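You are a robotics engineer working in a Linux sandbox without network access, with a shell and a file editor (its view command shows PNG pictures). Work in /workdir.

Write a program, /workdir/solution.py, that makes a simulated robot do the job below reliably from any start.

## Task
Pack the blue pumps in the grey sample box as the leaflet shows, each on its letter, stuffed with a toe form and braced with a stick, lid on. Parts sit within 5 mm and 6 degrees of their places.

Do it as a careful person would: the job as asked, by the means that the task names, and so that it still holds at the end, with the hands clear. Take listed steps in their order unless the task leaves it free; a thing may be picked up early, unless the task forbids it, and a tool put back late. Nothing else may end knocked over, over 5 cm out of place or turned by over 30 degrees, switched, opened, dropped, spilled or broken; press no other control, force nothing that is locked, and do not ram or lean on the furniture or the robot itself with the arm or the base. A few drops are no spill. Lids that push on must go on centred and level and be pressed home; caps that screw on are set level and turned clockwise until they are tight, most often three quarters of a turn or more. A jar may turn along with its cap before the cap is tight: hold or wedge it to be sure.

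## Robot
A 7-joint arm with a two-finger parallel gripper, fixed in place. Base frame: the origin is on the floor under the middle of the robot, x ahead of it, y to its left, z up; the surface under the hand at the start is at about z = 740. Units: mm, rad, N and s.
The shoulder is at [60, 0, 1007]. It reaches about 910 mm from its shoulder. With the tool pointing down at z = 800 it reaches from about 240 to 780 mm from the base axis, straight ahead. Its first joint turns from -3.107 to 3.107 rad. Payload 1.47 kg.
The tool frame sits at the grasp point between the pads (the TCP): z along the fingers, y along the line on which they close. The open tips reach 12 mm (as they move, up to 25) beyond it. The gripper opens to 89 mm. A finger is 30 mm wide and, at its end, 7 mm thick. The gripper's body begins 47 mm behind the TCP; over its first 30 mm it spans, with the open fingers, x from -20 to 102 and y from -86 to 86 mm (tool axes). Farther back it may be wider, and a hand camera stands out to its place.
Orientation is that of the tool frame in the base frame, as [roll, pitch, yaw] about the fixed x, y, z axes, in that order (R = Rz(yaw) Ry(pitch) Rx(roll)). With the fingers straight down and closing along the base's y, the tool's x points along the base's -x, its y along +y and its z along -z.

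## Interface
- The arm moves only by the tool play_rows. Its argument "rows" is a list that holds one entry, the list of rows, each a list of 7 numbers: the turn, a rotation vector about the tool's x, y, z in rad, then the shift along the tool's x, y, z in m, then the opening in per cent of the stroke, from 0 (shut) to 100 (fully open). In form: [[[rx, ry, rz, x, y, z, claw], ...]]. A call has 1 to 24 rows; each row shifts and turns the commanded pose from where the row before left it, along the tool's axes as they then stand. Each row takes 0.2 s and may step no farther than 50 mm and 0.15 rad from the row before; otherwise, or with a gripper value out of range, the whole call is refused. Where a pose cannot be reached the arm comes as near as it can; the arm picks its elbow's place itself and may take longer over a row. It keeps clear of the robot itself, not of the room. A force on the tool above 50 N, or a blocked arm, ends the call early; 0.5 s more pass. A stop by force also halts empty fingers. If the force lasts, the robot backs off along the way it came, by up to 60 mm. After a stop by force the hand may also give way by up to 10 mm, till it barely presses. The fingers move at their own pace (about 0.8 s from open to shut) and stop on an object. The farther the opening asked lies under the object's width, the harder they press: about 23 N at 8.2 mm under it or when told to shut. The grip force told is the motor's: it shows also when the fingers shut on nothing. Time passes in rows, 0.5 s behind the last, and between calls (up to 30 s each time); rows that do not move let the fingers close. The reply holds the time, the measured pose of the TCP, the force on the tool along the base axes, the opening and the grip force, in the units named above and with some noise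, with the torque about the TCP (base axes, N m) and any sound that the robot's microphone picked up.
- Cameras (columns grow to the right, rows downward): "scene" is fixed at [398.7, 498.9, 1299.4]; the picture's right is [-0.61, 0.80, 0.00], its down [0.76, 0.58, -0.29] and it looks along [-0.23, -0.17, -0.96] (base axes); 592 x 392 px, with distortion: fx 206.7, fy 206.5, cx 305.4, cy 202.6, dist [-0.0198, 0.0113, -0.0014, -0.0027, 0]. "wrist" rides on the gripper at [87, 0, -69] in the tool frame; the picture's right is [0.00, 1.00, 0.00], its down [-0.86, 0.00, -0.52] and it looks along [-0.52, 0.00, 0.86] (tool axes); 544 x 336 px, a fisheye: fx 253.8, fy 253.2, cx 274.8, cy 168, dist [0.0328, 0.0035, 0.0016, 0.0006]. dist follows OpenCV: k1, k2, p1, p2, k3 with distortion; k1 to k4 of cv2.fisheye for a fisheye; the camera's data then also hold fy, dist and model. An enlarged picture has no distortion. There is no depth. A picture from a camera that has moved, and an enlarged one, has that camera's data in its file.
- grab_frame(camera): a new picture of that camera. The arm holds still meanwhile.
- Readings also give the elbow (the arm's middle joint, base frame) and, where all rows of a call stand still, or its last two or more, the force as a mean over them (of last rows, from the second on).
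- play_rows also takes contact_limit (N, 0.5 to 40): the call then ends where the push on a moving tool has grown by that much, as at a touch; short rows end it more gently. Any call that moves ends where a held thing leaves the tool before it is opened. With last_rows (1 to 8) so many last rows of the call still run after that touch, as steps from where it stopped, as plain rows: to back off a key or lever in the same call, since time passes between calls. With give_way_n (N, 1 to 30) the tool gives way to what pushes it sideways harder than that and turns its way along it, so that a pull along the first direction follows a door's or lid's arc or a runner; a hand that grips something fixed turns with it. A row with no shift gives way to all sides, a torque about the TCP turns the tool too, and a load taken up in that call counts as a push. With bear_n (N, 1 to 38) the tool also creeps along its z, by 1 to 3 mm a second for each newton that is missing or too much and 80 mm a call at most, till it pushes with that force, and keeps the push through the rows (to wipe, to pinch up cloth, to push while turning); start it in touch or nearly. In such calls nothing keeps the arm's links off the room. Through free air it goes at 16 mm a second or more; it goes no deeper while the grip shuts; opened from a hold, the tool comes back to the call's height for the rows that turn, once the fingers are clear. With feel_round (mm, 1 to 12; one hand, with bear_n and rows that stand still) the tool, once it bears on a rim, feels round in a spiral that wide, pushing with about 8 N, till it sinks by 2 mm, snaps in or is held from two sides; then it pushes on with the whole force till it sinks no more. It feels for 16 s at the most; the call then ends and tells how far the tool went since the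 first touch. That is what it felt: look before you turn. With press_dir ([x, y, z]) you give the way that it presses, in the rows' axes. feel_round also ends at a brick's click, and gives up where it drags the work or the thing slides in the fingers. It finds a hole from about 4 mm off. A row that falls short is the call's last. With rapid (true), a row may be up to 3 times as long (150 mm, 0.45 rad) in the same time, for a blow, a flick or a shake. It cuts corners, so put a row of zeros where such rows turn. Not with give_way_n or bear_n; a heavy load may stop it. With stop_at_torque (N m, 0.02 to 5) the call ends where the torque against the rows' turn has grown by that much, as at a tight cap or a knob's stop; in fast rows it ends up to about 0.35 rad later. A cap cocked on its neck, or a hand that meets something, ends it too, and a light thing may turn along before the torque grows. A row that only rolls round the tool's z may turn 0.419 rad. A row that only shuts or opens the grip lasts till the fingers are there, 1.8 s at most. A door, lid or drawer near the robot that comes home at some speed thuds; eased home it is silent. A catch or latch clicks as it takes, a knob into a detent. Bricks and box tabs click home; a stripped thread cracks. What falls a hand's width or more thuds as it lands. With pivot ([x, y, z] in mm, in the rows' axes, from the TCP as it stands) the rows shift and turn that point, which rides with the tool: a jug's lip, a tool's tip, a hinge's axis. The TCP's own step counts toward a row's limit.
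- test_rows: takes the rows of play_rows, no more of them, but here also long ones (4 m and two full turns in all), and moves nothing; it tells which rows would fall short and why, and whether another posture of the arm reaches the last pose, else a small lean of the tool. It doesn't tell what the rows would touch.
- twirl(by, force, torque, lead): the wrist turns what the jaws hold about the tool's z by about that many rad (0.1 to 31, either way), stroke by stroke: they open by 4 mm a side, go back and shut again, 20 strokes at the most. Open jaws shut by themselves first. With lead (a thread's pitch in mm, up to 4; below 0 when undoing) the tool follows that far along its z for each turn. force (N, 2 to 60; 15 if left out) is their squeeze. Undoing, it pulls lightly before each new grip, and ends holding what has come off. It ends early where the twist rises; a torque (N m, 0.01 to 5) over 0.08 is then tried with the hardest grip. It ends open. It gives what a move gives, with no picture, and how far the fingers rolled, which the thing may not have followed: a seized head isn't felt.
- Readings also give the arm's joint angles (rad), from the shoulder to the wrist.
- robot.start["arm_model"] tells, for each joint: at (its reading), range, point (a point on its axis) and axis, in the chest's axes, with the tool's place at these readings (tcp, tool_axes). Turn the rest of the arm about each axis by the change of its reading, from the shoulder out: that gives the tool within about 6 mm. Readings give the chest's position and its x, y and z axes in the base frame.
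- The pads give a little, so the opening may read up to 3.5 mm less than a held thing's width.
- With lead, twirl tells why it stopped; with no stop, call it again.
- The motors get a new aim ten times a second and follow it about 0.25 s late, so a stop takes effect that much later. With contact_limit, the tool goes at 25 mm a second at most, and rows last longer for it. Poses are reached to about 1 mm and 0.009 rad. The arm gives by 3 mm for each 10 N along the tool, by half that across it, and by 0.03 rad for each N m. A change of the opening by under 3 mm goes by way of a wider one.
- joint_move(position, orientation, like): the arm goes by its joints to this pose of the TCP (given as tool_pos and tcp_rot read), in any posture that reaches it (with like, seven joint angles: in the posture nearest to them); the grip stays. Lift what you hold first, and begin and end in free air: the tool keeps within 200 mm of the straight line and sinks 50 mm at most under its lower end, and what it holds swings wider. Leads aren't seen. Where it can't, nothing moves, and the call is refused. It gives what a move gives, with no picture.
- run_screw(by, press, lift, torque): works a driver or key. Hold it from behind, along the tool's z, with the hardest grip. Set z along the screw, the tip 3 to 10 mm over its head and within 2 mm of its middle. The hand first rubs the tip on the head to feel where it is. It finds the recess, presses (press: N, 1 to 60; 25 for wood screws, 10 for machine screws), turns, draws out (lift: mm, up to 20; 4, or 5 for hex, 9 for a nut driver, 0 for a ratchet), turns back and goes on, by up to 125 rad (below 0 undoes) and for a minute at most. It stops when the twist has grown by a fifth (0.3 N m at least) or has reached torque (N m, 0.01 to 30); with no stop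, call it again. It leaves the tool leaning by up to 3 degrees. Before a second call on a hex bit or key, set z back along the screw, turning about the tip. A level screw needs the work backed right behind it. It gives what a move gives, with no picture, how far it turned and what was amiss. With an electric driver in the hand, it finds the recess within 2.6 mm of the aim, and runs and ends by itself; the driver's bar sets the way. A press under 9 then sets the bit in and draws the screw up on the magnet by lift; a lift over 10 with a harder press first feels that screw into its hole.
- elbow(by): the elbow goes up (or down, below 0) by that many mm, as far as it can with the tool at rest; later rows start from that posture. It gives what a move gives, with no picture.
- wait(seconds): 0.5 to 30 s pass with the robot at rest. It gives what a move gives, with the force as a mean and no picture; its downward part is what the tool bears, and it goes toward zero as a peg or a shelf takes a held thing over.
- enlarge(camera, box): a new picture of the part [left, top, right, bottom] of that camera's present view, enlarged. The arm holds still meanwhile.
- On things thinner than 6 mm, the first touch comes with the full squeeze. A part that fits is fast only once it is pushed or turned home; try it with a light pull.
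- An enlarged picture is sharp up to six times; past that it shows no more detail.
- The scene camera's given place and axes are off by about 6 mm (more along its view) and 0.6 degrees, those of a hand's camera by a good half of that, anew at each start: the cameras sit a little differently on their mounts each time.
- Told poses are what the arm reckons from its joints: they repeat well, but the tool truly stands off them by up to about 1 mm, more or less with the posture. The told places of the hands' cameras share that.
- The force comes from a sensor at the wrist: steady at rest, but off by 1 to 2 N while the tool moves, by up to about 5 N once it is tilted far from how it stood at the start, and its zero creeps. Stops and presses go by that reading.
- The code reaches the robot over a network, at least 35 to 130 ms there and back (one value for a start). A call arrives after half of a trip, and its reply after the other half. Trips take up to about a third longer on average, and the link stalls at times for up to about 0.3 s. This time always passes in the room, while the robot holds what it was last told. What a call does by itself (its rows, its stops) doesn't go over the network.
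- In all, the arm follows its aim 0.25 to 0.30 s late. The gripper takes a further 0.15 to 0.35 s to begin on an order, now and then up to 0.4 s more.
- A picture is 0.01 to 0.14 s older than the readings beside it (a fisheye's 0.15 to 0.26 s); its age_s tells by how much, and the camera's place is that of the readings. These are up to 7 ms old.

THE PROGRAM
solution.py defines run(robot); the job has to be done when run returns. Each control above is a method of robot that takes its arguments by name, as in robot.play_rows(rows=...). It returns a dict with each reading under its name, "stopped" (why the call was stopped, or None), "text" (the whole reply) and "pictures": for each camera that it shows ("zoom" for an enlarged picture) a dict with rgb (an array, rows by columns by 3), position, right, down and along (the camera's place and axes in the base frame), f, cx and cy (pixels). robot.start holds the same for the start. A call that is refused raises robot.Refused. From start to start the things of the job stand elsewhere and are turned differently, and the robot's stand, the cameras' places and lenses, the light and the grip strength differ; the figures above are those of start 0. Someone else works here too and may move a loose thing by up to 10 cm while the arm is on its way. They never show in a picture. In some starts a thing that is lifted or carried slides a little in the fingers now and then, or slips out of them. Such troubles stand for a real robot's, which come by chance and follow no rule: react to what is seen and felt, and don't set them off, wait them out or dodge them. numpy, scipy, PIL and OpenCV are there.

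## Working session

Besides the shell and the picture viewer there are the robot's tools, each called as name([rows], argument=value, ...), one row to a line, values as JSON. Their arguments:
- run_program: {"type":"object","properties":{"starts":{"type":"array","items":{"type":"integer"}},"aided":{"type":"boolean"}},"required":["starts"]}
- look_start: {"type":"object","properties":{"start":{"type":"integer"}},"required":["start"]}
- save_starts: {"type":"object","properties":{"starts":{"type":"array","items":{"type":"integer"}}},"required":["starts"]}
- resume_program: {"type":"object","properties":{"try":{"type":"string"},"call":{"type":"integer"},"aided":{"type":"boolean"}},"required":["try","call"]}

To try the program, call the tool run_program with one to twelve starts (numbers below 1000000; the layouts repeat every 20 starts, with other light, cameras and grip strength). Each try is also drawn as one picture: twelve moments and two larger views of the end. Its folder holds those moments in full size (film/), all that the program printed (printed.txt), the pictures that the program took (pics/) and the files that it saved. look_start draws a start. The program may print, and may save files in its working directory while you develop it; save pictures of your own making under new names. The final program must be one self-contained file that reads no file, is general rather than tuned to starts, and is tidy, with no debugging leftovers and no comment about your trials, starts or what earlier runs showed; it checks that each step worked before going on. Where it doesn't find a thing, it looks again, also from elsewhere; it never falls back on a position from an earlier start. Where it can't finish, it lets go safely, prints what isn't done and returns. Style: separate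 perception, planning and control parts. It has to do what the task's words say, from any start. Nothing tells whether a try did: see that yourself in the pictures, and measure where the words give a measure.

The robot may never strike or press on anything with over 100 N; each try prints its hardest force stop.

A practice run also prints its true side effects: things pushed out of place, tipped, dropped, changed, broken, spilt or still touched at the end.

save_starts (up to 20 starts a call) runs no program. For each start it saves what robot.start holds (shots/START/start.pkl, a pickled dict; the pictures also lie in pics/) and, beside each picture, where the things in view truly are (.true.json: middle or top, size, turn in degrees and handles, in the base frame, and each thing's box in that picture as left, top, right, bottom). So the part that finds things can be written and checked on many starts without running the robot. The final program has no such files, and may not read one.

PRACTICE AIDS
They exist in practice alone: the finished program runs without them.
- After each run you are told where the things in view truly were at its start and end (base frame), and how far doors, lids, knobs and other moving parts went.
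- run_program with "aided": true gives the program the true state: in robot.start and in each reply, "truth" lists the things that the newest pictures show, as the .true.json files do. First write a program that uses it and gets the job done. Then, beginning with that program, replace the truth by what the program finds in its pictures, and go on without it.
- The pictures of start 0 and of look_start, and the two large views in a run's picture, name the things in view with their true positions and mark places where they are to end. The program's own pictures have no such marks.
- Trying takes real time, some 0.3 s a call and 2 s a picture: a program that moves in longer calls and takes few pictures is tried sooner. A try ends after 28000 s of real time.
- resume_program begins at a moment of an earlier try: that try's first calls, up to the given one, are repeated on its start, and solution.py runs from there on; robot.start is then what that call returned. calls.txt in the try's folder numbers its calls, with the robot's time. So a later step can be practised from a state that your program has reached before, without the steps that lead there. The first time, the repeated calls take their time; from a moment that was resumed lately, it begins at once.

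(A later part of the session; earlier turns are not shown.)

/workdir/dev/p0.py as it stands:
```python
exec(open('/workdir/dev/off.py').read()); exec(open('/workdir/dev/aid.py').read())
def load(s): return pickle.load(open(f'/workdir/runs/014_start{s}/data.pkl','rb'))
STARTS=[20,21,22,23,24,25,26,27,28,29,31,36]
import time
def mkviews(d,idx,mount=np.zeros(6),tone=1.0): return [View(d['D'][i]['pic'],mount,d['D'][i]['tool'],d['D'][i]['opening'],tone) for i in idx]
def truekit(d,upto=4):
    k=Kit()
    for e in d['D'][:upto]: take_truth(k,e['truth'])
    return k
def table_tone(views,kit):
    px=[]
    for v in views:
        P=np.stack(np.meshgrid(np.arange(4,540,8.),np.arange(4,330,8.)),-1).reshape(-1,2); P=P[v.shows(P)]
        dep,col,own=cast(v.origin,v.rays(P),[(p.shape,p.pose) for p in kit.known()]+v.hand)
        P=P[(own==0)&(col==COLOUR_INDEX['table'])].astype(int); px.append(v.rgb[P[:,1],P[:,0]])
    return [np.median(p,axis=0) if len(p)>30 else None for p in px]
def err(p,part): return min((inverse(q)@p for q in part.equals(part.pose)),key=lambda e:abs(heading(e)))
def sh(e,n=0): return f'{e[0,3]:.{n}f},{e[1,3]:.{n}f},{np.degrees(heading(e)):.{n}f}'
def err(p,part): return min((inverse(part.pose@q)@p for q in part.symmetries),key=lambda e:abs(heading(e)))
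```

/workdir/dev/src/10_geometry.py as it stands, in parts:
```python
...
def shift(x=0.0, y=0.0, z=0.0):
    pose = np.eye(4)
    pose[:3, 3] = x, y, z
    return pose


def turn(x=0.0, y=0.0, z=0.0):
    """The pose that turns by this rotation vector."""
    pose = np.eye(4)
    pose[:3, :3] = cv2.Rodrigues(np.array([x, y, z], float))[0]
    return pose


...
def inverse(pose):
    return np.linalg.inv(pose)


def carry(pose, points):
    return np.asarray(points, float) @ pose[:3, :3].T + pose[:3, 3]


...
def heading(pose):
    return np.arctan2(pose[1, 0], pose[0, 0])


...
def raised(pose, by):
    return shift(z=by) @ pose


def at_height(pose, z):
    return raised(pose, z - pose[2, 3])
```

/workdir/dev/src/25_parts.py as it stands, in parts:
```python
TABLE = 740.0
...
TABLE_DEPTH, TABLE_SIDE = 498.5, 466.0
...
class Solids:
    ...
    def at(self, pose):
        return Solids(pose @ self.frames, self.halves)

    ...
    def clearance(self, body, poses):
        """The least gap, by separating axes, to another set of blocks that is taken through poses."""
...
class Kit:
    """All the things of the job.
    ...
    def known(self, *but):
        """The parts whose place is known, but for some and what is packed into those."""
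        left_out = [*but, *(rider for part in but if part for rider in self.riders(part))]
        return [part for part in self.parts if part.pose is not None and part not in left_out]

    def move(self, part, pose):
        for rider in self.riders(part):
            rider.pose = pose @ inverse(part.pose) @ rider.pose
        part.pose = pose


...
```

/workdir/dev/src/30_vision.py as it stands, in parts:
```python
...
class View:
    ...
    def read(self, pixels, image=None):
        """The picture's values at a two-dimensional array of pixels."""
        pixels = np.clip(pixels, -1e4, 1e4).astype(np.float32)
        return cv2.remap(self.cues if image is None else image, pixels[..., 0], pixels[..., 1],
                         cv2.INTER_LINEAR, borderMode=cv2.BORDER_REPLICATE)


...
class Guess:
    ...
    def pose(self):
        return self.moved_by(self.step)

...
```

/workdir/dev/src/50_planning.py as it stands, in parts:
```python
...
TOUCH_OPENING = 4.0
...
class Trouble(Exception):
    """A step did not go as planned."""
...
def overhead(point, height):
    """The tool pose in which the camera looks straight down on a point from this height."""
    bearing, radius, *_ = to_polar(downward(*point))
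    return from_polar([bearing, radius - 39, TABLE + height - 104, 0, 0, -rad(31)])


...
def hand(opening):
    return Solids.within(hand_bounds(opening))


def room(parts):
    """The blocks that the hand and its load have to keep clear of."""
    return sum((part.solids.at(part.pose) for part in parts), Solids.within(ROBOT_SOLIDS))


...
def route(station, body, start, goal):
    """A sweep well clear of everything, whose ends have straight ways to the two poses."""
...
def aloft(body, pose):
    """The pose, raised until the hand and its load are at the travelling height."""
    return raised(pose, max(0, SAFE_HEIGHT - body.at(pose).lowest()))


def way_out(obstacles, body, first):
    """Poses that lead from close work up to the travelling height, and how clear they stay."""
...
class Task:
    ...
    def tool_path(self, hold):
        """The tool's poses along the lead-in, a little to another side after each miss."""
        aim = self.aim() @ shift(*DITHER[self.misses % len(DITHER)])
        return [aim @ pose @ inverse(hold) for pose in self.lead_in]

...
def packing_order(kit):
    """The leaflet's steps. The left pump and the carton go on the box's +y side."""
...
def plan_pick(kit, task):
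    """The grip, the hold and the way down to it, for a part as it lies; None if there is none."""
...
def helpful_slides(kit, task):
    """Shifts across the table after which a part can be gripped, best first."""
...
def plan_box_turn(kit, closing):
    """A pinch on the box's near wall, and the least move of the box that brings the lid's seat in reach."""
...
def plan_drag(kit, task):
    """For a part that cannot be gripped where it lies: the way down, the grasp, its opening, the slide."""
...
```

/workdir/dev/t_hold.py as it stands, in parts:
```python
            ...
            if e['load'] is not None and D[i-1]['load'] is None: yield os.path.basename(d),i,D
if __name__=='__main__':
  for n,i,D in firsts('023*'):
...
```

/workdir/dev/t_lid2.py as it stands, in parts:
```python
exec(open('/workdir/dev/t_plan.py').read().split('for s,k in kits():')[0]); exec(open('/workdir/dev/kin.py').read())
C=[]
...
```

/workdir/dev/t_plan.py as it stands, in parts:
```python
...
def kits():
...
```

```bash
cd /workdir; cat dev/src/25_parts.py; cat dev/r.py
```

```text
TABLE = 740.0
SHOULDER = np.array([60.0, 0.0, 1007.0])
MIRROR = np.diag([1.0, -1.0, 1.0, 1.0])
HALF_TURN = turn(z=np.pi)

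# The box's frame: origin under its middle, x toward the pockets, y toward the left pump.
BOX_LENGTH, BOX_WIDTH, BOX_HEIGHT, CARD = 316.0, 184.0, 94.0, 2.0
BAY_MIDDLE, BAY_END, SHOE_LANE = -23.0, 110.0, 45.5
POCKET_X, POCKET_Y, POCKET_TOP, POCKET_FLOOR = 133.0, 42.0, 61.0, 51.0
LID_LENGTH, LID_WIDTH, LID_HEIGHT = 325.0, 193.0, 32.0


def box_pieces():
    length, width = BOX_LENGTH - 2 * CARD, BOX_WIDTH - 2 * CARD
    pieces = sheet([centred(BOX_LENGTH, BOX_WIDTH, 0), centred(BOX_LENGTH, BOX_WIDTH, BOX_HEIGHT),
                    centred(length, width, BOX_HEIGHT), centred(length, width, CARD)],
                   ["charcoal", "rim", "lining"], closed=True)
    pieces += fan(centred(length, width, CARD), "floor")
    pieces += sheet([[(BAY_END, y, z) for y in (-width / 2, 0, width / 2)]
                     for z in (CARD, POCKET_TOP)], "lining")
    stations = np.array([0, 4, 12, 24, 36, 55, 75, 95, 115, 130, 145, 160, 175, 190, 210, 241.0])
    left = [2.5, 13.2, 21.1, 24.7, 26.1, 23, 20.6, 18.9, 17.1, 23.4, 27.5, 30.4, 29.4, 26.1, 16.9, 1]
    right = [3, 13.3, 21.5, 25.1, 26.4, 23.5, 20.8, 21.2, 23.5, 31.7, 37.4, 40.7, 39.5, 35.2, 23.2, 1.6]
    sole = sheet([np.c_[stations - 120.5, edge, np.full(len(stations), CARD + 0.1)]
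                  for edge in (left, np.negative(right))], "print")
    pieces += moved(sole, shift(BAY_MIDDLE, SHOE_LANE))
    pieces += moved(sole, shift(BAY_MIDDLE, -SHOE_LANE) @ HALF_TURN @ MIRROR)
    for side in (1, -1):
        mouth, floor = (centred(36, 58, z, POCKET_X, side * POCKET_Y) for z in (POCKET_TOP, POCKET_FLOOR))
        top = rectangle(BAY_END, length / 2, *sorted((0, side * width / 2)), POCKET_TOP)
        pieces += sheet([top, mouth, floor], ["floor", "lining"], closed=True) + fan(floor, "floor")
    return pieces


def box_solids():
    x, y = BOX_LENGTH / 2, BOX_WIDTH / 2
    return [(-x, x, y - CARD, y, 0, BOX_HEIGHT), (-x, x, -y, CARD - y, 0, BOX_HEIGHT),
            (x - CARD, x, -y, y, 0, BOX_HEIGHT), (-x, CARD - x, -y, y, 0, BOX_HEIGHT),
            (BAY_END, x, -y, y, 0, POCKET_TOP), (-x, x, -y, y, 0, CARD)]


# The box as it looks with the lid's shadow in it.
SHADED_BOX = Shape(tube([centred(BOX_LENGTH, BOX_WIDTH, z) for z in (0, BOX_HEIGHT)], "slate", "hand"))

DIVIDER_SOLIDS = [(-129.5, 129.5, -1.3, 1.3, 0, 70), (126.9, 129.5, -27.7, -1.3, 0, 70),
                  (-129.5, -126.9, 1.3, 27.7, 0, 70)]

# The left pump, toe toward +x.  Sole: x, left edge, right edge, height.
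SOLE = np.array([
    (-116, 7.5, 7.3, 42), (-111, 18.2, 17.9, 41.7), (-100, 23.3, 24, 42.1), (-85, 27, 25.1, 41.8),
    (-70, 24.7, 24.9, 40.6), (-55, 22.4, 21.7, 37.8), (-42, 20.8, 21.3, 33.5), (-26, 19.4, 21.6, 27.2),
    (-10, 17.6, 22.6, 20.3), (4, 19.4, 29, 15.7), (20, 27.5, 36.1, 10.8), (36, 30.8, 41.1, 7.1),
    (55, 28.2, 40.5, 5.5), (74, 25.1, 33.8, 5.1)])
# Heel cup from the back to the front: its foot, its bulge and its rim.
CUP = np.array([
    [(-121.2, 0, 39.1), (-124.8, 0, 59.9), (-117.6, 0, 82)],
    [(-116, 16, 39.6), (-118.8, 17.5, 61), (-113.8, 16, 81.6)],
    [(-102.8, 25.4, 39.8), (-104.8, 27.2, 57), (-104.1, 25, 78.9)],
    [(-84.9, 28.6, 42), (-85.4, 30.2, 55.1), (-85.9, 29.7, 70)],
    [(-64.3, 25.7, 36.4), (-64.7, 27.4, 47.2), (-65.1, 26.8, 56.6)],
    [(-45.5, 23.4, 32.2), (-46.4, 23.6, 37.2), (-46.3, 23.5, 36.7)]])
# Arches of the vamp: x at the sole and on top, left and right edge, lowest and highest z, fullness.
VAMP = [(7.1, 49.9, 23.3, 32.6, 13, 37.8, 0.84), (32.1, 56.8, 30.5, 39.8, 2.6, 36.3, 0.69),
        (46.7, 65.5, 31.3, 41.4, 1.1, 32.9, 0.85), (69.9, 75.9, 27, 35.7, 0.8, 29, 0.86),
        (87.3, 90.5, 18.8, 25.4, 0.6, 23.2, 0.89), (106.9, 110.3, 8.4, 11.4, 0.8, 15.5, 0.85),
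        (121.5, 121.9, 0.9, 1.4, 3.5, 10.6, 0.79)]
PUMP_SOLIDS = [(-124, -75, -29, 29, 0, 81), (-75, -45, -27, 27, 25, 58), (-45, 10, -24, 21, 8, 30),
               (10, 80, -40, 30, 0, 36), (80, 122, -18, 14, 0, 23)]


def arch(count, fullness):
    """Sideways and upward shares of the points of a rounded arch, and their angles."""
    angle = np.linspace(0, np.pi, count)
    return (np.sign(np.cos(angle)) * np.abs(np.cos(angle)) ** fullness,
            np.sin(angle).clip(0) ** fullness, angle)


def ring(count):
    angle = np.linspace(0, 2 * np.pi, count, endpoint=False)
    return np.cos(angle), np.sin(angle)


def pump_pieces():
    x, left, right, height = SOLE.T
    left, right = np.c_[x, left, height], np.c_[x, -right, height]
    pieces = sheet([left - 4.5 * UP, left, right, right - 4.5 * UP, left - 4.5 * UP], "black")
    foot, bulge, rim = np.concatenate([CUP[:0:-1] * (1, -1, 1), CUP]).transpose(1, 0, 2)
    wall = 2.5 * unit(np.c_[np.maximum(rim[:, 0], -92) - rim[:, 0], -rim[:, 1], np.zeros(len(rim))])
    pieces += sheet([foot, bulge, rim - 2 * UP, rim, rim + wall, bulge + wall, foot + wall + 4 * UP],
                    ["black"] * 2 + ["blue"] * 4)
    arches = []
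    for x_low, x_high, left, right, low, high, fullness in VAMP:
        across, up, angle = arch(13, fullness)
        flare = 0 if arches else 7.7 * np.sin(2 * angle)
        arches.append(np.c_[x_low + (x_high - x_low) * up,
                            (left - right + (left + right) * across) / 2 + flare, low + (high - low) * up])
    lining = [a + 2 * unit(((0, a[:, 1].mean(), a[:, 2].min()) - a) * (0, 1, 0.8)) for a in arches[:4]]
    pieces += sheet([*lining[::-1], *arches], ["black"] * 3 + ["blue"] * 7) + fan(lining[3], "black")
    cos, sin = ring(16)
    pieces += fan(np.c_[10.9 + 12.1 * cos, -4.1 + 12.1 * sin, 14.2 - 3.6 * cos], "white")
    cos, sin = ring(8)
    return pieces + tube([np.c_[x + r * cos, r * sin, np.full(8, z)] for x, r, z in
                          ((-93, 11.4, 0), (-93, 13.4, 18), (-95.7, 19.1, 37))], "blue")


FORM_SOLIDS = [(-30, -10, -9, 9, 12, 30), (-11, 12, -24, 24, 0, 24), (12, 22, -21, 21, 0, 19), (22, 31, -15, 15, 0, 11)]


def form_pieces():
    """The toe form, nose toward +x, with the fork at its back."""
    across, up, _ = arch(11, 0.9)
    sections = zip(np.linspace(-11.2, 31.5, 5), (24.3, 24.2, 21.5, 17, 10.1), (25, 23.7, 19.7, 14.9, 9.2))
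    rings = [np.c_[np.full(11, x), w * across, h * up] for x, w, h in sections]
    pieces = tube(rings[::-1], "pulp", "shade") + block(-30, -11.2, -5, 5, 12.5, 16, "shade", "lining")
    for side in (1, -1):
        pieces += block(-30, -10, *sorted((side * 5, side * 9)), 12.5, 30.5, "shade", "pulp")
    return pieces


def stick_pieces():
    cos, sin = ring(12)
    return tube([np.c_[np.full(12, x), 3.5 * cos, 3.5 * sin] for x in (-75, 75)], "cane")


def sachet_pieces():
    def outline(inset, z):
        x, y = 25 - inset, 15 - inset
        half = np.array([(x, y - 3, z), (x - 3, y, z), (3 - x, y, z), (-x, y - 3, z)])
        return np.concatenate([half, half * (-1, -1, 1)])

    rings = [outline(2.5, 0), outline(0, 4), outline(0, 13), outline(2.5, 16)]
    band = [[(x, y, z) for y, z in ((-14.6, 13.7), (-12.5, 16.1), (12.5, 16.1), (14.6, 13.7))] for x in (-7, 7)]
    return tube(rings, "white") + sheet(band, "band")


REST_SOLIDS = [(-85.5, 85.5, -38, 38, 0, 3.6), (45, 55, -38, 38, 3.6, 15), (-55, -45, -38, 38, 3.6, 15)]
NOTCHES = [shift(0, y, 19) for y in (22, -22)]

# The work place's frame: origin on the table's front edge, in its middle, x toward the wall.
TABLE_DEPTH, TABLE_SIDE = 498.5, 466.0
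SHELF = (349.2, TABLE_DEPTH, -225, 225, 69, 80)
LEAFLET = shift(351.5, 0, 80) @ turn(y=np.arctan2(145, 287))


def station_pieces():
    def slab(y0, y1, colour):
        return fan(rectangle(0, TABLE_DEPTH, y0, y1, 0), colour)

    return (slab(-TABLE_SIDE, TABLE_SIDE, "table") + slab(TABLE_SIDE, 560, "steel")
            + slab(-560, -TABLE_SIDE, "green") + block(*SHELF, "wood")
            + fan(rectangle(-90, 0, -TABLE_SIDE, TABLE_SIDE, 0), "ground")
            + moved(fan([(0, -210, 0), (0, 210, 0), (0, 210, 321), (0, -210, 321)], "paper"), LEAFLET))


def blocks(solids, colour, top=None):
    return [piece for solid in solids for piece in block(*solid, colour, top)]


class Solids:
    """Blocks, each as the pose of its middle and its half sizes."""

    def __init__(self, frames, halves):
        self.frames, self.halves = frames, halves

    @classmethod
    def within(cls, bounds):
        """From bounds that are given as x0, x1, y0, y1, z0, z1."""
        bounds = np.reshape(bounds, (-1, 3, 2)).astype(float)
        return cls(np.array([shift(*middle) for middle in bounds.mean(axis=2)]),
                   (bounds[..., 1] - bounds[..., 0]) / 2)

    def at(self, pose):
        return Solids(pose @ self.frames, self.halves)

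    def __add__(self, other):
        return Solids(np.concatenate([self.frames, other.frames]), np.concatenate([self.halves, other.halves]))

    def lowest(self):
        return np.min(self.frames[:, 2, 3] - np.sum(np.abs(self.frames[:, 2, :3]) * self.halves, axis=1))

    def clearance(self, body, poses):
        """The least gap, by separating axes, to another set of blocks that is taken through poses."""
        moving = (np.asarray(poses)[:, None] @ body.frames).reshape(-1, 4, 4)
        sizes = np.tile(body.halves, (len(poses), 1))
        offsets = np.einsum("fij,mfi->mfj", self.frames[:, :3, :3], moving[:, None, :3, 3] - self.frames[:, :3, 3])
        rough = np.max(np.abs(offsets) - self.halves, axis=2) - np.linalg.norm(sizes, axis=1)[:, None]
        m, f = np.nonzero(rough < 40)
        t, a, b = offsets[m, f], self.halves[f], sizes[m]
        r = self.frames[f, :3, :3].transpose(0, 2, 1) @ moving[m, :3, :3]
        s = np.abs(r)
        one, two = [1, 2, 0], [2, 0, 1]
        crossed = (np.abs(t[:, two, None] * r[:, one] - t[:, one, None] * r[:, two])
                   - a[:, one, None] * s[:, two] - a[:, two, None] * s[:, one]
                   - b[:, None, one] * s[:, :, two] - b[:, None, two] * s[:, :, one])
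        crossed = np.where(s < 0.995, crossed / np.sqrt(1 - np.minimum(s, 0.995) ** 2), -np.inf)
        gaps = np.c_[np.abs(t) - a - np.einsum("nij,nj->ni", s, b),
                     np.abs(np.einsum("ni,nij->nj", t, r)) - b - np.einsum("ni,nij->nj", a, s),
                     crossed.reshape(-1, 9)]
        return gaps.max(axis=1).min(initial=40.0)


class Part:
    """A thing of the job: what it looks like, the room that it takes, and where it is."""

    def __init__(self, name, pieces, bounds=None, twofold=False, rests=(np.eye(4),)):
        self.name, self.shape, self.twofold, self.rests = name, Shape(pieces), twofold, rests
        self.solids = Solids.within(np.c_[self.shape.low, self.shape.high] if bounds is None else bounds)
        self.symmetries = [np.eye(4), HALF_TURN] if twofold else [np.eye(4)]
        self.pose = self.host = self.twin = None
        self.legible = np.ones(6)

    def nearest(self, pose, other):
        """Of the poses in which the part looks as in `pose`, the one most like `other`."""
        return min((pose @ symmetry for symmetry in self.symmetries), key=lambda p: gap(p, other)[1])


class Kit:
    """All the things of the job.

    `load` is the one in the hand, `hold` its pose there, and `firm_hold` that pose as it was
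    gripped or as it last slid to.
    """

    def __init__(self):
        x0, x1, y0, y1, z0, z1 = SHELF
        self.station = Part("table", station_pieces(), [
            (0, TABLE_DEPTH, -TABLE_SIDE, TABLE_SIDE, -40, 0), (TABLE_DEPTH - 3, 600, -900, 900, 0, 900),
            (x0 - 3, x1, y0 - 3, y1 + 3, z0 - 3, z1 + 3),
            (-160, TABLE_DEPTH, TABLE_SIDE + 10, 900, -40, 5), (-160, TABLE_DEPTH, -900, -TABLE_SIDE - 10, -40, 5)])
        self.station.solids += Solids.within([-6, 200, -216, 216, 0, 327]).at(LEAFLET)
        self.box = Part("box", box_pieces(), box_solids())
        self.divider = Part("divider", blocks(DIVIDER_SOLIDS, "kraft", "cut"), DIVIDER_SOLIDS, True)
        mirrored = [(x0, x1, -y1, -y0, z0, z1) for x0, x1, y0, y1, z0, z1 in PUMP_SOLIDS]
        self.pumps = [Part("left pump", pump_pieces(), PUMP_SOLIDS),
                      Part("right pump", moved(pump_pieces(), MIRROR), mirrored)]
        self.forms = [Part("toe form", form_pieces(), FORM_SOLIDS) for _ in range(2)]
        self.rest = Part("stick rest", blocks(REST_SOLIDS, "wood"), REST_SOLIDS, True)
        self.sticks = [Part("stick", stick_pieces(), twofold=True, rests=[shift(z=3.5)]) for _ in range(2)]
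        self.carton = Part("carton", block(-26, 26, -15, 15, 0, 24, "red"), twofold=True)
        self.sachet = Part("sachet", sachet_pieces(), twofold=True)
        self.lid = Part("lid", block(-LID_LENGTH / 2, LID_LENGTH / 2, -LID_WIDTH / 2, LID_WIDTH / 2,
                                     0, LID_HEIGHT, "charcoal", "slate"), twofold=True)
        # Of the lid in the hand, the camera sees only one end; that tells little but how it sags.
        self.lid.legible = np.array([0.1, 1, 0.15, 1, 0.005, 0.3])
        for one, other in (self.pumps, self.forms, self.sticks):
            one.twin, other.twin = other, one
        self.parts = [self.station, self.box, self.lid, self.divider, *self.pumps, self.rest,
                      *self.sticks, self.carton, self.sachet, *self.forms]
        self.load = self.hold = self.firm_hold = None

    def take(self, part, hold):
        self.load, self.hold, self.firm_hold, part.host = part, hold, hold, None

    def put(self, host, pose):
        self.move(self.load, pose)
        self.load.host, self.load = host, None

    def riders(self, part):
        """The parts that were packed into this one."""
        packed = [other for other in self.parts if other.host is part]
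        return packed + [inner for other in packed for inner in self.riders(other)]

    def known(self, *but):
        """The parts whose place is known, but for some and what is packed into those."""
        left_out = [*but, *(rider for part in but if part for rider in self.riders(part))]
        return [part for part in self.parts if part.pose is not None and part not in left_out]

    def move(self, part, pose):
        for rider in self.riders(part):
            rider.pose = pose @ inverse(part.pose) @ rider.pose
        part.pose = pose


FULL_OPENING = 88.9


def finger_reach(opening):
    """How far the finger tips reach past the tool's origin."""
    return np.sqrt(55.0 ** 2 - (opening / 2 - 9) ** 2) - 30.0


def hand_bounds(opening):
    """Blocks that hold the fingers, the gripper and last its camera, in the tool's frame."""
    tip, inner = finger_reach(opening), opening / 2
    finger = [(-15.5, 15.5, inner, inner + 7, tip - 39, tip)]
    for half, thickness, low, high in ((7.5, 14, 11, 41), (12, 19, 41, 46), (14, 26, 46, 52),
                                       (16, 33, 52, 59), (19, 44, 59, 64), (19, 52, 64, tip + 77)):
        finger.append((-half, half, inner, min(inner + thickness, 86), tip - high, tip - low))
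    mirrored = [(x0, x1, -y1, -y0, z0, z1) for x0, x1, y0, y1, z0, z1 in finger]
    return finger + mirrored + [(-20, 40, -52, 52, -77, -47), (-40, 40, -60, 60, -150, -77),
                                (-48, 48, -48, 48, -300, -150), (40, 104, -22, 22, -110, -52)]


def fingertip_pieces():
    """The ends of the fully open fingers, which serve to find how the camera sits."""
    x, z = np.array([(-15.5, -26.8), (-15.5, 10.5), (-13.7, 12.2), (13.7, 12.2), (15.5, 10.5), (15.5, -26.8)]).T
    finger = tube([np.c_[x, np.full(6, y), z] for y in (44.9, 51.6)], "hand")
    finger += block(-7.4, 7.4, 51.6, 58.6, -34, 1.3, "hand")
    return finger + moved(finger, MIRROR)


"replay helpers for logged runs"
exec(open('/workdir/dev/off.py').read()); exec(open('/workdir/dev/aid.py').read())
def rload(name): return pickle.load(open(glob.glob(f'/workdir/runs/{name}*/data.pkl')[0],'rb'))
def state(e):
    k=Kit()
    for p,T,h in zip(k.parts,e['poses'],e['hosts']): p.pose=T; p.host=None if h is None else k.parts[h]
    if e['load'] is not None: k.take(k.parts[e['load']],e['hold'])
    E=Eye(k); E.mount=e['mount']; E.tone=e['tone']
    return k,E,E.view(e['pic'],e['tool'],e['opening'])
def tr(e,name): return [t for t in e['truth'] if t['name']==name]
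```

```bash
cd /workdir; grep -H "MOVED" runs/02[3-9]*/log.txt runs/030*/log.txt | grep -v -E "leaflet|carton|lid|flannel|rest" | cut -c6-110 | head -30; cat dev/t_plan.py; cat dev/aid.py; cat dev/off.py
```

```text
026_start44/log.txt:[374|188]   MOVED sample box [-20. -21.   0.] tilt 0
026_start44/log.txt:[374|188]   MOVED box divider [-24. -24.   0.] tilt 0
026_start44/log.txt:[374|188]   MOVED left blue pump [-28. -19.   0.] tilt 0
026_start44/log.txt:[374|188]   MOVED right blue pump [-18. -30.   0.] tilt 0
027_start64/log.txt:[368|181]   MOVED sample box [-21. -20.   0.] tilt 0
027_start64/log.txt:[368|181]   MOVED box divider [-24. -24.   0.] tilt 0
027_start64/log.txt:[368|181]   MOVED left blue pump [-29. -18.   0.] tilt 0
027_start64/log.txt:[368|181]   MOVED right blue pump [-18. -30.   0.] tilt 0
027_start67/log.txt:[50|26]   MOVED box divider [-37.  38.   0.] tilt 0
030_start62/log.txt:[46|19]   MOVED sample box [-37. -26.   0.] tilt 0
030_start71/log.txt:[56|26]   MOVED box divider [ 27. -60.   0.] tilt 0
exec(open('/workdir/dev/p0.py').read())
np.set_printoptions(precision=0)
def kits():
    for s in STARTS: yield s,truekit(load(s))
    for s in range(20):
        if s+20 in STARTS: continue
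        k=Kit()
        for f in glob.glob(f'/workdir/shots/{s}/pics/*.true.json'):
            j=json.load(open(f)); take_truth(k,j if isinstance(j,list) else j['things'])
        if k.station.pose is None: k.station.pose=shift(210.3,210.3,740)@turn(z=np.pi/4) if abs(heading(k.box.pose)+np.pi/4)<.3 else shift(298.2,0,740)
        yield s,k
for s,k in kits():
    o=[]; t=time.time(); here=overhead(k.box.pose[:3,3],420)
    TS=packing_order(k)
    for task in TS:
        p=task.part
        if p.pose is None or any(g.pose is None for g in [task.host,*task.guides]): o.append('?'); continue
        try:
            if p is k.carton and not helpful_slides(k,TS[-1]): k.move(k.box,plan_box_turn(k,TS[-1])[1]@k.box.pose)
            if p is k.carton: k.lid.pose=plan_drag(k,TS[-1])[3]@k.lid.pose
            pl=plan_pick(k,task); m=''
            if pl is None:
                way,touch,op,sl=plan_drag(k,task); route(k.station,hand(4),here,way[0]); here=sl@way[0]
                p.pose=sl@p.pose; m=f'D{(inverse(k.station.pose)[:3,:3]@sl[:3,3])[:2]}L{180-np.degrees(tilt(touch)):.0f}w{op:.0f}:'; pl=plan_pick(k,task)
            g,h,way=pl; c=rank_grips(k,task,p.pose)[0][0]
            route(k.station,hand(task.opening),here,way[0])
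            body=hand(task.width)+p.solids.at(h); w,mg=way_out(room(k.known(p)),body,raised(p.pose@g,16))
            li=task.lead_in; m+=f'S{np.degrees(np.arctan2(g[1,2],g[0,2])):.0f}:'*(p is k.lid); T=task.host.pose@li[0]@inverse(h); here=raised(T,SAFE_HEIGHT-body.at(T).lowest()); r=route(k.station,body,w[2],here)
            o.append(f"{m}{c:.0f}"); p.host=task.host; k.move(p,task.host.pose@task.seat)
        except Trouble as e: o.append(f'!{p.name}: {e}')
    print(s,*o,f'{time.time()-t:.1f}s')
# ---- aided helpers (dev only)
np.set_printoptions(suppress=True,linewidth=200,precision=1)
def truth_pose(t):
    n=t['name']; c=np.array(t['centre'],float); y=rad(t['yaw']); h=t['size'][2]
    if n in('sample box','sample box lid','box divider','stick rest'): return shift(c[0],c[1],c[2]-h/2)@turn(z=y)
    T=shift(c[0],c[1],c[2]-h/2)@turn(z=y+np.pi/2)
    if n=='left blue pump': return T@shift(0,5,0)
    if n=='right blue pump': return T@shift(0,-5,0)
    if n=='shoe stick': return shift(*c)@turn(z=y+np.pi/2)
    if n=='leaflet': return at_height(T,740)@shift(298.5-722.3,0,0)
    return T
def take_truth(kit,things,only_new=False):
    m={'sample box':[kit.box],'sample box lid':[kit.lid],'box divider':[kit.divider],'left blue pump':kit.pumps[:1],'right blue pump':kit.pumps[1:],'pulp toe form':kit.forms,'shoe stick':kit.sticks,'stick rest':[kit.rest],'heel tip carton':[kit.carton],'drying sachet':[kit.sachet],'leaflet':[kit.station]}
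    for t in things:
        if t['name'] not in m or t['name']=='leaflet' and t['size'][0]!=420: continue
        T=truth_pose(t); ps=m[t['name']]
        d=[gap(p.pose,T)[0] if p.pose is not None else 25 for p in ps]; p=ps[int(np.argmin(d))]
        if only_new and p.pose is not None: continue
        if t['name']=='leaflet' and p.pose is not None: continue
        p.pose=T; p.truth=t
def show(T): return f"{T[:3,3]} h{np.degrees(heading(T)):.1f} t{np.degrees(tilt(T)):.1f}"
"offline helpers on top of src"
import sys,glob,json,pickle,os
for f in sorted(glob.glob('/workdir/dev/src/*.py')): exec(compile(open(f).read(),f,'exec'))
def save(n,im): cv2.imwrite(f'/workdir/dev/v/{n}.png',np.ascontiguousarray(im[:,:,::-1]) if im.ndim==3 else im)
def pic(path):
    c=json.load(open(path[:-4]+'.json')); c['rgb']=cv2.imread(path)[:,:,::-1].copy(); return c
def calviews(n='005'):
    C=pickle.load(open(f'/workdir/dev/cal_{n}.pkl','rb')); V={}
    for k,c in C.items():
        d=dict(c); d.update(position=c['p'],right=c['R'][0],down=c['R'][1],along=c['R'][2],cx=c['cx']+.5,cy=c['cy']+.5); V[k]=View(d)
    return V
def draw(view,items,others=(),sc=1,width=1.5,crop=False):
    im=cv2.resize(view.rgb,None,fx=sc,fy=sc,interpolation=cv2.INTER_CUBIC); P=[]
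    for i,(s,p) in enumerate(items):
        o=Outline(view,s,p,[x for j,x in enumerate(items) if j!=i]+list(others),4); off,w=o.match(width)
        for q,a,b,pl,k in zip(o.pixels,off,w,o.plain,o.scales):
            col=(0,255,0) if b>0 and abs(a)<max(1.2,k*.8) else ((255,160,0) if pl else (255,0,0))
            u,v=((q+.5)*sc).astype(int); im[v:v+1+(sc>1),u:u+1+(sc>1)]=col
        P.append(o.pixels)
    if crop:
        P=np.vstack(P)*sc
        if len(P):
            c=(P.min(0)+P.max(0))/2; h=int((P.max(0)-P.min(0)).max()/2+12); im=cv2.resize(cv2.getRectSubPix(im,(2*h,2*h),tuple(map(float,np.round(c)+.5))),(crop,crop),interpolation=cv2.INTER_AREA)
        else: im=cv2.resize(im,(crop,crop))
    return im
def grid(ims,cols):
    H=max(i.shape[0] for i in ims);W=max(i.shape[1] for i in ims)
    ims=[cv2.copyMakeBorder(i,0,H-i.shape[0],0,W-i.shape[1],0) for i in ims]
    while len(ims)%cols: ims.append(np.zeros_like(ims[0]))
    return np.vstack([np.hstack(ims[r:r+cols]) for r in range(0,len(ims),cols)])
def shapefit(build,x0,sig,views,others=(),widths=(4,3,2,1.5,1,1,.8),verbose=True,count=400):
    "build(x)->list of (pieces,pose)"
    x=np.array(x0,float); x0=x.copy(); sig=np.broadcast_to(np.array(sig,float),x.shape)
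    for wd in widths:
        items=[(Shape(p),T) for p,T in build(x)]
        O=[(i,Outline(v,s,T,[y for j,y in enumerate(items) if j!=i]+list(others),wd*2.5,count)) for v in views for i,(s,T) in enumerate(items)]
        O=[(i,o) for i,o in O if len(o.points)]
        M=[o.match(wd) for _,o in O]
        off=np.concatenate([m[0]/o.scales for m,(_,o) in zip(M,O)]); w=np.concatenate([m[1]*o.weights for m,(_,o) in zip(M,O)])
        def sl(x):
            B=build(x); cs=[np.concatenate([q for q,_ in p])[items[i][0].kept].reshape(-1,3) for i,(p,T) in enumerate(B)]; r=[]
            for i,o in O:
                e=items[i][0].edges[o.edges]; P=cs[i][e[:,0]]*(1-o.shares)+cs[i][e[:,1]]*o.shares
                r.append(np.sum((o.view.project(carry(B[i][1],P))-o.pixels)*o.normals,1)/o.scales)
            return np.concatenate(r)
        J=np.stack([sl(x+np.eye(len(x))[k]*sig[k]*.01)/.01 for k in range(len(x))],1); d=np.zeros(len(x))
        for it in range(8):
            r=off-J@d; ww=w/(1+(r/(wd*.5))**2)**2/.7**2
            d=np.linalg.solve(J.T@(J*ww[:,None])+np.eye(len(x)),J.T@(ww*off)-(x-x0)/sig)
        x=x+d*sig
        if verbose: print(wd,len(off),'med',np.median(np.abs(off[w>0])).round(2),'inl',np.mean((np.abs(off)<1)&(w>0)).round(2))
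    return x
np.set_printoptions(suppress=True,linewidth=200,precision=2)
```

```bash
cd /workdir; ls runs/030_start62 runs/030_start62/pics | head -30; python3 - <<'E'
import cv2,glob,numpy as np
a=[sorted(glob.glob(f'runs/030_start{s}/pics/*wrist.png'))[-1] for s in (62,71)]
cv2.imwrite('dev/v/a.png',np.hstack([cv2.imread(x) for x in a]))
E
```

```text
runs/030_start62:
calls.txt
data.pkl
film
film.png
log.txt
pics
printed.txt
solution.py

runs/030_start62/pics:
000_scene.json
000_scene.png
000_wrist.json
000_wrist.png
002_wrist.json
002_wrist.png
006_wrist.json
006_wrist.png
009_wrist.json
009_wrist.png
013_wrist.json
013_wrist.png
017_wrist.json
017_wrist.png
021_wrist.json
021_wrist.png
026_wrist.json
026_wrist.png
```

View /workdir/dev/v/a.png

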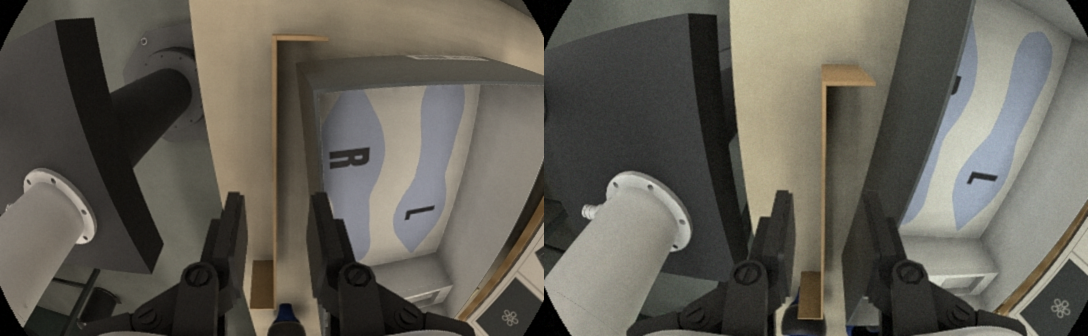

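```bash
cd /workdir; cat dev/p0.py | head -30; grep -h -B1 -A3 "still lid FAIL\|the lid is not where\|the toe form is not where" runs/02[5-7]*/log.txt | cut -c1-150 | head -24
```

```text
exec(open('/workdir/dev/off.py').read()); exec(open('/workdir/dev/aid.py').read())
def load(s): return pickle.load(open(f'/workdir/runs/014_start{s}/data.pkl','rb'))
STARTS=[20,21,22,23,24,25,26,27,28,29,31,36]
import time
def mkviews(d,idx,mount=np.zeros(6),tone=1.0): return [View(d['D'][i]['pic'],mount,d['D'][i]['tool'],d['D'][i]['opening'],tone) for i in idx]
def truekit(d,upto=4):
    k=Kit()
    for e in d['D'][:upto]: take_truth(k,e['truth'])
    return k
def table_tone(views,kit):
    px=[]
    for v in views:
        P=np.stack(np.meshgrid(np.arange(4,540,8.),np.arange(4,330,8.)),-1).reshape(-1,2); P=P[v.shows(P)]
        dep,col,own=cast(v.origin,v.rays(P),[(p.shape,p.pose) for p in kit.known()]+v.hand)
        P=P[(own==0)&(col==COLOUR_INDEX['table'])].astype(int); px.append(v.rgb[P[:,1],P[:,0]])
    return [np.median(p,axis=0) if len(p)>30 else None for p in px]
def err(p,part): return min((inverse(q)@p for q in part.equals(part.pose)),key=lambda e:abs(heading(e)))
def sh(e,n=0): return f'{e[0,3]:.{n}f},{e[1,3]:.{n}f},{np.degrees(heading(e)):.{n}f}'
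def err(p,part): return min((inverse(part.pose@q)@p for q in part.symmetries),key=lambda e:abs(heading(e)))
[216|114]   #28 locat toe form OK m0.62 n127 c0.91 (-1.1,-0.2,0.5,-0.1|t0/0) 
[216|114] PRINT Once more: the toe form is not where it was.
[217|115] FETCH toe form
[219|118]   #29 locat toe form OK m0.71 n126 c0.86 (-1.0,-0.1,0.5,0.1|t0/0) 
[223|120]   #30 still toe form OK m0.67 n135 c0.70 (-1.0,-0.1,0.5,0.1|t0/0) fit(-0.9,0.1,0.5,0.3|t0/0)
--
[399|186]   #43 locat lid OK m0.69 n200 c0.94 (-0.9,1.2,0.0,0.5|t0/0) 
[399|186] PRINT Once more: the lid is not where it was.
[400|187] DRAG lid
[405|190]   #44 locat lid OK m0.67 n171 c0.95 (-1.0,1.2,0.0,0.4|t0/0) 
[408|192]   #45 still lid OK m0.55 n125 c0.94 (-1.0,1.2,0.0,0.4|t0/0) fit(-1.0,-0.1,0.0,0.0|t0/0)
--
[465|231]   #53 locat lid OK m0.70 n182 c0.93 (-1.0,-0.1,0.0,-0.2|t0/0) 
[465|231] PRINT Once more: the lid is not where it was.
[465|231] DRAG lid
[469|234]   #54 locat lid OK m0.72 n183 c0.95 (-1.0,-0.1,0.0,-0.2|t0/0) 
[473|236]   #55 still lid OK m0.62 n156 c0.95 (-1.0,-0.1,0.0,-0.2|t0/0) fit(-1.0,-0.1,0.0,-0.2|t0/0)
--
[389|193]   #46 locat lid OK m0.61 n190 c0.92 (1.0,-1.4,0.0,0.5|t0/0) 
[389|193] PRINT Once more: the lid is not where it was.
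[389|193] DRAG lid
[393|196]   #47 locat lid OK m0.55 n164 c0.94 (0.4,-1.5,0.0,0.5|t0/0) 
[397|198]   #48 still lid OK m0.51 n121 c0.92 (0.4,-1.5,0.0,0.5|t0/0) fit(0.4,-0.9,0.0,0.7|t0/0)
--
```

```bash
cd /workdir; cat dev/src/10_geometry.py | sed -n 1,90p
```

```text
"""Packs a pair of pumps into the sample box in the leaflet's order.

Divider, pumps, toe forms, sticks, carton and sachet, lid.  Every part is found by fitting a
coloured model of it to the edges in wrist-camera pictures: before it is gripped, while it
is held, and after it was put down.  Units are mm, rad and N; poses are 4 x 4 matrices.
"""
import contextlib
import functools
import itertools

import cv2
import numpy as np
from scipy.spatial.transform import Rotation

# ======================================================================================
# Geometry
# ======================================================================================

rad = np.radians
UP = np.array([0.0, 0.0, 1.0])


def shift(x=0.0, y=0.0, z=0.0):
    pose = np.eye(4)
    pose[:3, 3] = x, y, z
    return pose


def turn(x=0.0, y=0.0, z=0.0):
    """The pose that turns by this rotation vector."""
    pose = np.eye(4)
    pose[:3, :3] = cv2.Rodrigues(np.array([x, y, z], float))[0]
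    return pose


def motion(step):
    """The pose for a shift and a rotation vector, given as six numbers."""
    return shift(*step[:3]) @ turn(*step[3:])


def inverse(pose):
    return np.linalg.inv(pose)


def carry(pose, points):
    return np.asarray(points, float) @ pose[:3, :3].T + pose[:3, 3]


def unit(vectors):
    vectors = np.asarray(vectors, float)
    return vectors / (np.linalg.norm(vectors, axis=-1, keepdims=True) + 1e-12)


def wrap(angle):
    return (angle + np.pi) % (2 * np.pi) - np.pi


def heading(pose):
    return np.arctan2(pose[1, 0], pose[0, 0])


def tilt(pose):
    return np.arccos(np.clip(pose[2, 2], -1, 1))


def rotation_vector(pose):
    return Rotation.from_matrix(pose[:3, :3]).as_rotvec()


def gap(a, b):
    """Distance and angle between two poses."""
    between = inverse(a) @ b
    return np.linalg.norm(between[:3, 3]), np.linalg.norm(rotation_vector(between))


def blend(a, b, share):
    """The pose this share of the way from a to b."""
    pose = a @ turn(*rotation_vector(inverse(a) @ b) * share)
    pose[:3, 3] = a[:3, 3] + (b[:3, 3] - a[:3, 3]) * share
    return pose


def raised(pose, by):
    return shift(z=by) @ pose


def at_height(pose, z):
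    return raised(pose, z - pose[2, 3])
```

```bash
cd /workdir; cat > /tmp/mv.py <<'E'
exec(open('/workdir/dev/r.py').read())
for f in sorted(glob.glob('/workdir/runs/0[23]*/data.pkl')):
    if f<'/workdir/runs/023': continue
    try: D=pickle.load(open(f,'rb'))
    except Exception: continue
    if not isinstance(D,list) or not D or not D[0].get('truth'): continue
    L=open(f[:-8]+'log.txt').read().splitlines()
    def doing(n):
        w=[l.split('] ')[1] for l in L if l[0]=='[' and int(l.split('|')[1].split(']')[0])<n and l.split('] ')[1][:5] in('FETCH','DRAG ','DELIV','TURN_','PRESS','NUDGE')]
        return w[-1] if w else ''
    T=Kit(); last={}
    for e in D:
        if e['poses'][0] is None: continue
        T.station.pose=e['poses'][0]
        two={}
        for t in e['truth']: two.setdefault(t['name'],[]).append(t)
        for name,ts in two.items():
            if name in('leaflet','flannel'): continue
            for t in ts:
                c=np.array(t['centre'],float); old=last.setdefault(name,[])
                if old and min(np.linalg.norm(c-o[0]) for o in old)>25 and (len(old)>1 or name not in('pulp toe form','shoe stick')):
                    o=min(old,key=lambda o:np.linalg.norm(c-o[0])); k=[o for o in old if abs(o[0][2]-c[2])<1.5]
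                    if k and e['load'] is None or k and name=='sample box':
                        o=min(k,key=lambda o:np.linalg.norm(c-o[0])); S=inverse(T.station.pose)
                        if np.linalg.norm(c-o[0])<120: print(f[14:25],name[-9:],'from',carry(S,o[0])[:2].round(),'by',(S[:3,:3]@(c-o[0]))[:2].round(),'rot',t['yaw']-o[1],'during',doing(e['n']))
                if not old or min(np.linalg.norm(c-o[0]) for o in old)>8: old.append((c,t['yaw']))
E
python3 /tmp/mv.py | grep -v -E "carton.*DRAG carton|lid.*DRAG lid|TURN_BOX" | head -30
```

```text
023_start46 blue pump from [ 174. -298.] by [52. 37.] rot -20.0 during FETCH left pump
026_start41 blue pump from [  64. -325.] by [40. 24.] rot -349.0 during FETCH right pumpTraceback (most recent call last):
  File "/tmp/mv.py", line 26, in <module>
    if not old or min(np.linalg.norm(c-o[0]) for o in old)>8: old.append((c,t['yaw']))
                                                                            ~^^^^^^^
KeyError: 'yaw'
```

```bash
cd /workdir; sed -i "s/if name in('leaflet','flannel'): continue/if name in('leaflet','flannel') or 'yaw' not in ts[0]: continue/" /tmp/mv.py; python3 /tmp/mv.py | grep -v -E "carton.*DRAG carton|TURN_BOX" | head -40
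```

```text
023_start46 blue pump from [ 174. -298.] by [52. 37.] rot -20.0 during FETCH left pump
026_start41 blue pump from [  64. -325.] by [40. 24.] rot -349.0 during FETCH right pump
026_start41 e box lid from [202. 333.] by [-55.  15.] rot 1.0 during DRAG lid
026_start44  toe form from [ 264. -243.] by [ 5. 52.] rot -8.0 during FETCH toe form
026_start44 e box lid from [188. 329.] by [-55.  15.] rot 0.0 during DRAG lid
026_start47 e box lid from [210. 306.] by [-83.  24.] rot 0.0 during DRAG lid
026_start48 e box lid from [189. 335.] by [-48.  13.] rot 0.0 during DRAG lid
026_start49 e box lid from [198. 334.] by [-58.  16.] rot 0.0 during DRAG lid
026_start50 e box lid from [200. 284.] by [-64.  62.] rot 0.0 during DRAG lid
026_start52 e box lid from [210. 330.] by [-83.  23.] rot -1.0 during DRAG lid
027_start64 e box lid from [189. 330.] by [-57.  15.] rot 0.0 during DRAG lid
027_start67 x divider from [67. 17.] by [ 1. 53.] rot 1.0 during FETCH divider
027_start67  toe form from [ 293. -202.] by [-28. -16.] rot 2.0 during DRAG toe form
027_start67 e box lid from [210. 305.] by [-71.  41.] rot -1.0 during DRAG lid
027_start68 e box lid from [189. 335.] by [-59.  17.] rot 0.0 during DRAG lid
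027_start69 e box lid from [197. 335.] by [-56.  15.] rot 1.0 during DRAG lid
027_start70 e box lid from [200. 285.] by [-53.  53.] rot 1.0 during DRAG lid
027_start71  toe form from [ 254. -276.] by [  1. -45.] rot -11.0 during DRAG toe form
027_start71 e box lid from [204. 326.] by [-67. -19.] rot 0.0 during DRAG lid
027_start71 e box lid from [204. 326.] by [  2. -44.] rot 0.0 during FETCH lid
028_start67 hoe stick from [268.  80.] by [-88. -72.] rot -4.0 during 
030_start62 ample box from [221.  17.] by [-37. -26.] rot -1.0 during FETCH divider
030_start67  toe form from [ 293. -203.] by [-27. -16.] rot 0.0 during DRAG toe form
030_start67  toe form from [ 248. -305.] by [-81. -50.] rot 12.0 during FETCH toe form
030_start67 e box lid from [210. 305.] by [-63.  38.] rot 0.0 during DRAG lid
030_start68 e box lid from [189. 335.] by [-54.  13.] rot 0.0 during DRAG lid
030_start71 x divider from [52. -1.] by [ 27. -60.] rot 0.0 during FETCH divider
030_start73 e box lid from [201. 331.] by [-59. -16.] rot 0.0 during DRAG lid
030_start74 e box lid from [207. 324.] by [-60.  35.] rot 0.0 during DRAG lid
```

```bash
cd /workdir; cat > dev/t_mc.py <<'E'
"Monte-Carlo of 'someone moves a thing' on the planner: t_mc.py what count seed"
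src=open('/workdir/dev/t_plan.py').read(); exec(src[:src.index('for s,k in kits()')])
import copy,collections
if not os.path.exists('/workdir/dev/kits.pkl'):
    pickle.dump([(s,[p.pose for p in k.parts]) for s,k in kits() if all(p.pose is not None for p in k.parts if p is not k.rest and p is not k.carton)],open('/workdir/dev/kits.pkl','wb'))
KS=pickle.load(open('/workdir/dev/kits.pkl','rb'))
K=Kit()
def setup(poses,upto):
    for p,T in zip(K.parts,poses): p.pose=T; p.host=None
    if K.carton.pose is None: K.carton.pose=K.station.pose@shift(430,290)@turn(z=.3)
    TS=packing_order(K)
    for t in TS[:upto]: t.part.host=t.host; t.part.pose=t.host.pose@t.seat
    return TS
def valid(p):
    x,y,_=carry(inverse(K.station.pose)@p.pose,p.shape.corners).T
    if x.min()<0 or np.abs(y).max()>TABLE_SIDE: return False
    return room(K.known(p,K.station)).clearance(p.solids,[p.pose])>MARGIN and room([K.station]).clearance(p.solids,[raised(p.pose,7)])>MARGIN
MARGIN=5
def disturb(p,rng):
    old=p.pose
    for _ in range(60):
        a,d=rng.uniform(0,2*np.pi),rng.uniform(40,100); r=rng.uniform(-1,1)*min(.26,15/p.shape.radius)
        K.move(p,shift(d*np.cos(a),d*np.sin(a))@old@turn(z=r))
        if p in K.sticks: p.pose=at_height(p.pose,TABLE+3.5)
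        if valid(p): return True
    K.move(p,old); return False
def xy(p): T=inverse(K.station.pose)@p.pose; return f'({T[0,3]:.0f},{T[1,3]:.0f},{np.degrees(heading(T)):.0f})'
exec(open('/workdir/dev/t_sim.py').read())
if __name__=='__main__':
    what,count,seed=sys.argv[1],int(sys.argv[2]),int(sys.argv[3]); rng=np.random.default_rng(seed); res=collections.Counter(); fails=[]; t0=time.time(); worst=0
    idx={'divider':[0],'pump':[1,2],'form':[3,4],'stick':[5,6],'carton':[7],'sachet':[8],'lid':[7,9]}
    for n in range(count):
        s,poses=KS[n%len(KS)]
        i=int(rng.choice(idx[what])) if what in idx else int(rng.integers(10))
        TS=setup(poses,i); p=K.box if what=='box' else K.lid if what=='lid' else TS[i].part
        if i>7: do_stage(TS[-1])
        if not disturb(p,rng): continue
        start=[q.pose for q in K.parts]; where=xy(p); t1=time.time()
        try: r=''.join(do_task(TS,j) for j in (range(i,10) if what in('box','lid') else [i])); res['ok '+''.join(sorted(set(r)))]+=1
        except Trouble as e: res['FAIL']+=1; fails.append((s,i,start)); print(' ',s,i,what,where,e)
        worst=max(worst,time.time()-t1)
    print(what,dict(res),f'{time.time()-t0:.0f}s worst {worst:.0f}s'); pickle.dump(fails,open(f'/tmp/fails_{what}.pkl','wb'))
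E
cat > dev/t_sim.py <<'E'
def do_room(task):
    m='D'
    if task.part is K.lid and not helpful_slides(K,task): K.move(K.box,plan_box_turn(K,task)[1]@K.box.pose); m='B'
    way,tool,op,sl=plan_drag(K,task); route(K.station,hand(op),overhead(K.box.pose[:3,3],420),way[0]); task.part.pose=sl@task.part.pose
    return m+'T'*(op==TOUCH_OPENING and task.part is not K.lid)
def do_stage(closing): return do_room(closing) if plan_pick(K,closing) is None else ''
def do_task(TS,j):
    task=TS[j]; p=task.part; m=''
    if j==7: m+=do_stage(TS[-1]).lower()
    for _ in range(4):
        if (pl:=plan_pick(K,task)) is not None: break
        m+=do_room(task)
    else: raise Trouble(p.name+' does not slide')
    g,h,way=pl; route(K.station,hand(task.opening),overhead(K.box.pose[:3,3],420) if p is not K.lid else way[0],way[0])
    body=hand(task.width)+p.solids.at(h); w,mg=way_out(room(K.known(p)),body,raised(p.pose@g,16))
    route(K.station,body,w[2],aloft(body,task.tool_path(h)[0]))
    p.host=task.host; K.move(p,task.host.pose@task.seat); return m
E
export OMP_NUM_THREADS=1 OPENBLAS_NUM_THREADS=1
python3 dev/t_mc.py divider 1 0 >/dev/null
(for w in divider pump stick; do python3 dev/t_mc.py $w 60 1 | tail -5; done > /tmp/o1 2>&1 &  for w in form sachet carton; do python3 dev/t_mc.py $w 60 1 | tail -5; done > /tmp/o2 2>&1; wait); cat /tmp/o1 /tmp/o2
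```

```text
  25 0 divider (101,-42,-88) the divider cannot be gripped where it lies
  36 0 divider (89,-48,-87) the divider cannot be gripped where it lies
  10 0 divider (91,5,-86) the divider cannot be gripped where it lies
  18 0 divider (119,64,-89) the divider cannot be gripped where it lies
divider {'ok ': 37, 'ok D': 15, 'FAIL': 8} 60s worst 3s
  31 2 pump (47,-249,-87) the right pump cannot be gripped where it lies
pump {'ok ': 45, 'ok D': 3, 'FAIL': 1} 24s worst 2s
  19 6 stick (332,-291,-86) the stick cannot be gripped where it lies
  20 6 stick (340,-365,-46) the stick cannot be gripped where it lies
  21 6 stick (455,-296,-70) the stick cannot be gripped where it lies
  22 6 stick (457,-291,-97) the stick cannot be gripped where it lies
stick {'FAIL': 60} 177s worst 7s
  21 3 form (307,-208,-93) the toe form cannot be gripped where it lies
  27 3 form (391,-222,-85) the toe form cannot be gripped where it lies
  31 3 form (332,-176,-82) the toe form cannot be gripped where it lies
  14 3 form (325,-194,-80) the toe form cannot be gripped where it lies
form {'ok ': 41, 'ok D': 12, 'FAIL': 7} 55s worst 3s
Traceback (most recent call last):
  File "/workdir/dev/t_mc.py", line 39, in <module>
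    try: r=''.join(do_task(TS,j) for j in (range(i,10) if what in('box','lid') else [i])); res['ok '+''.join(sorted(set(r)))]+=1
           ~~~~~~~^^^^^^^^^^^^^^^^^^^^^^^^^^^^^^^^^^^^^^^^^^^^^^^^^^^^^^^^^^^^^^^^^^^^^^^
  File "/workdir/dev/t_mc.py", line 39, in <genexpr>
    try: r=''.join(do_task(TS,j) for j in (range(i,10) if what in('box','lid') else [i])); res['ok '+''.join(sorted(set(r)))]+=1
                   ~~~~~~~^^^^^^
  File "<string>", line 12, in do_task
  File "<string>", line 5, in do_room
TypeError: can't multiply sequence by non-int of type 'numpy.bool'
Traceback (most recent call last):
  File "/workdir/dev/t_mc.py", line 39, in <module>
    try: r=''.join(do_task(TS,j) for j in (range(i,10) if what in('box','lid') else [i])); res['ok '+''.join(sorted(set(r)))]+=1
           ~~~~~~~^^^^^^^^^^^^^^^^^^^^^^^^^^^^^^^^^^^^^^^^^^^^^^^^^^^^^^^^^^^^^^^^^^^^^^^
  File "/workdir/dev/t_mc.py", line 39, in <genexpr>
    try: r=''.join(do_task(TS,j) for j in (range(i,10) if what in('box','lid') else [i])); res['ok '+''.join(sorted(set(r)))]+=1
                   ~~~~~~~^^^^^^
  File "<string>", line 12, in do_task
  File "<string>", line 5, in do_room
TypeError: can't multiply sequence by non-int of type 'numpy.bool'
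```

```bash
cd /workdir; sed -i "s/return m+'T'\*(op==TOUCH_OPENING and task.part is not K.lid)/return m+'T'*int(op==TOUCH_OPENING and task.part is not K.lid)/" dev/t_sim.py
export OMP_NUM_THREADS=1 OPENBLAS_NUM_THREADS=1
( (python3 dev/t_mc.py box 40 1 | tail -22) > /tmp/o1 2>&1 &  (for w in sachet carton; do python3 dev/t_mc.py $w 40 1 | tail -7; done; python3 dev/t_mc.py lid 30 1 | tail -12) > /tmp/o2 2>&1; wait); cat /tmp/o1 /tmp/o2
```

```text
Still running in the background as job /tmp/bash_jobs.1000/a76c4ef3c979 (pid 7226).
```

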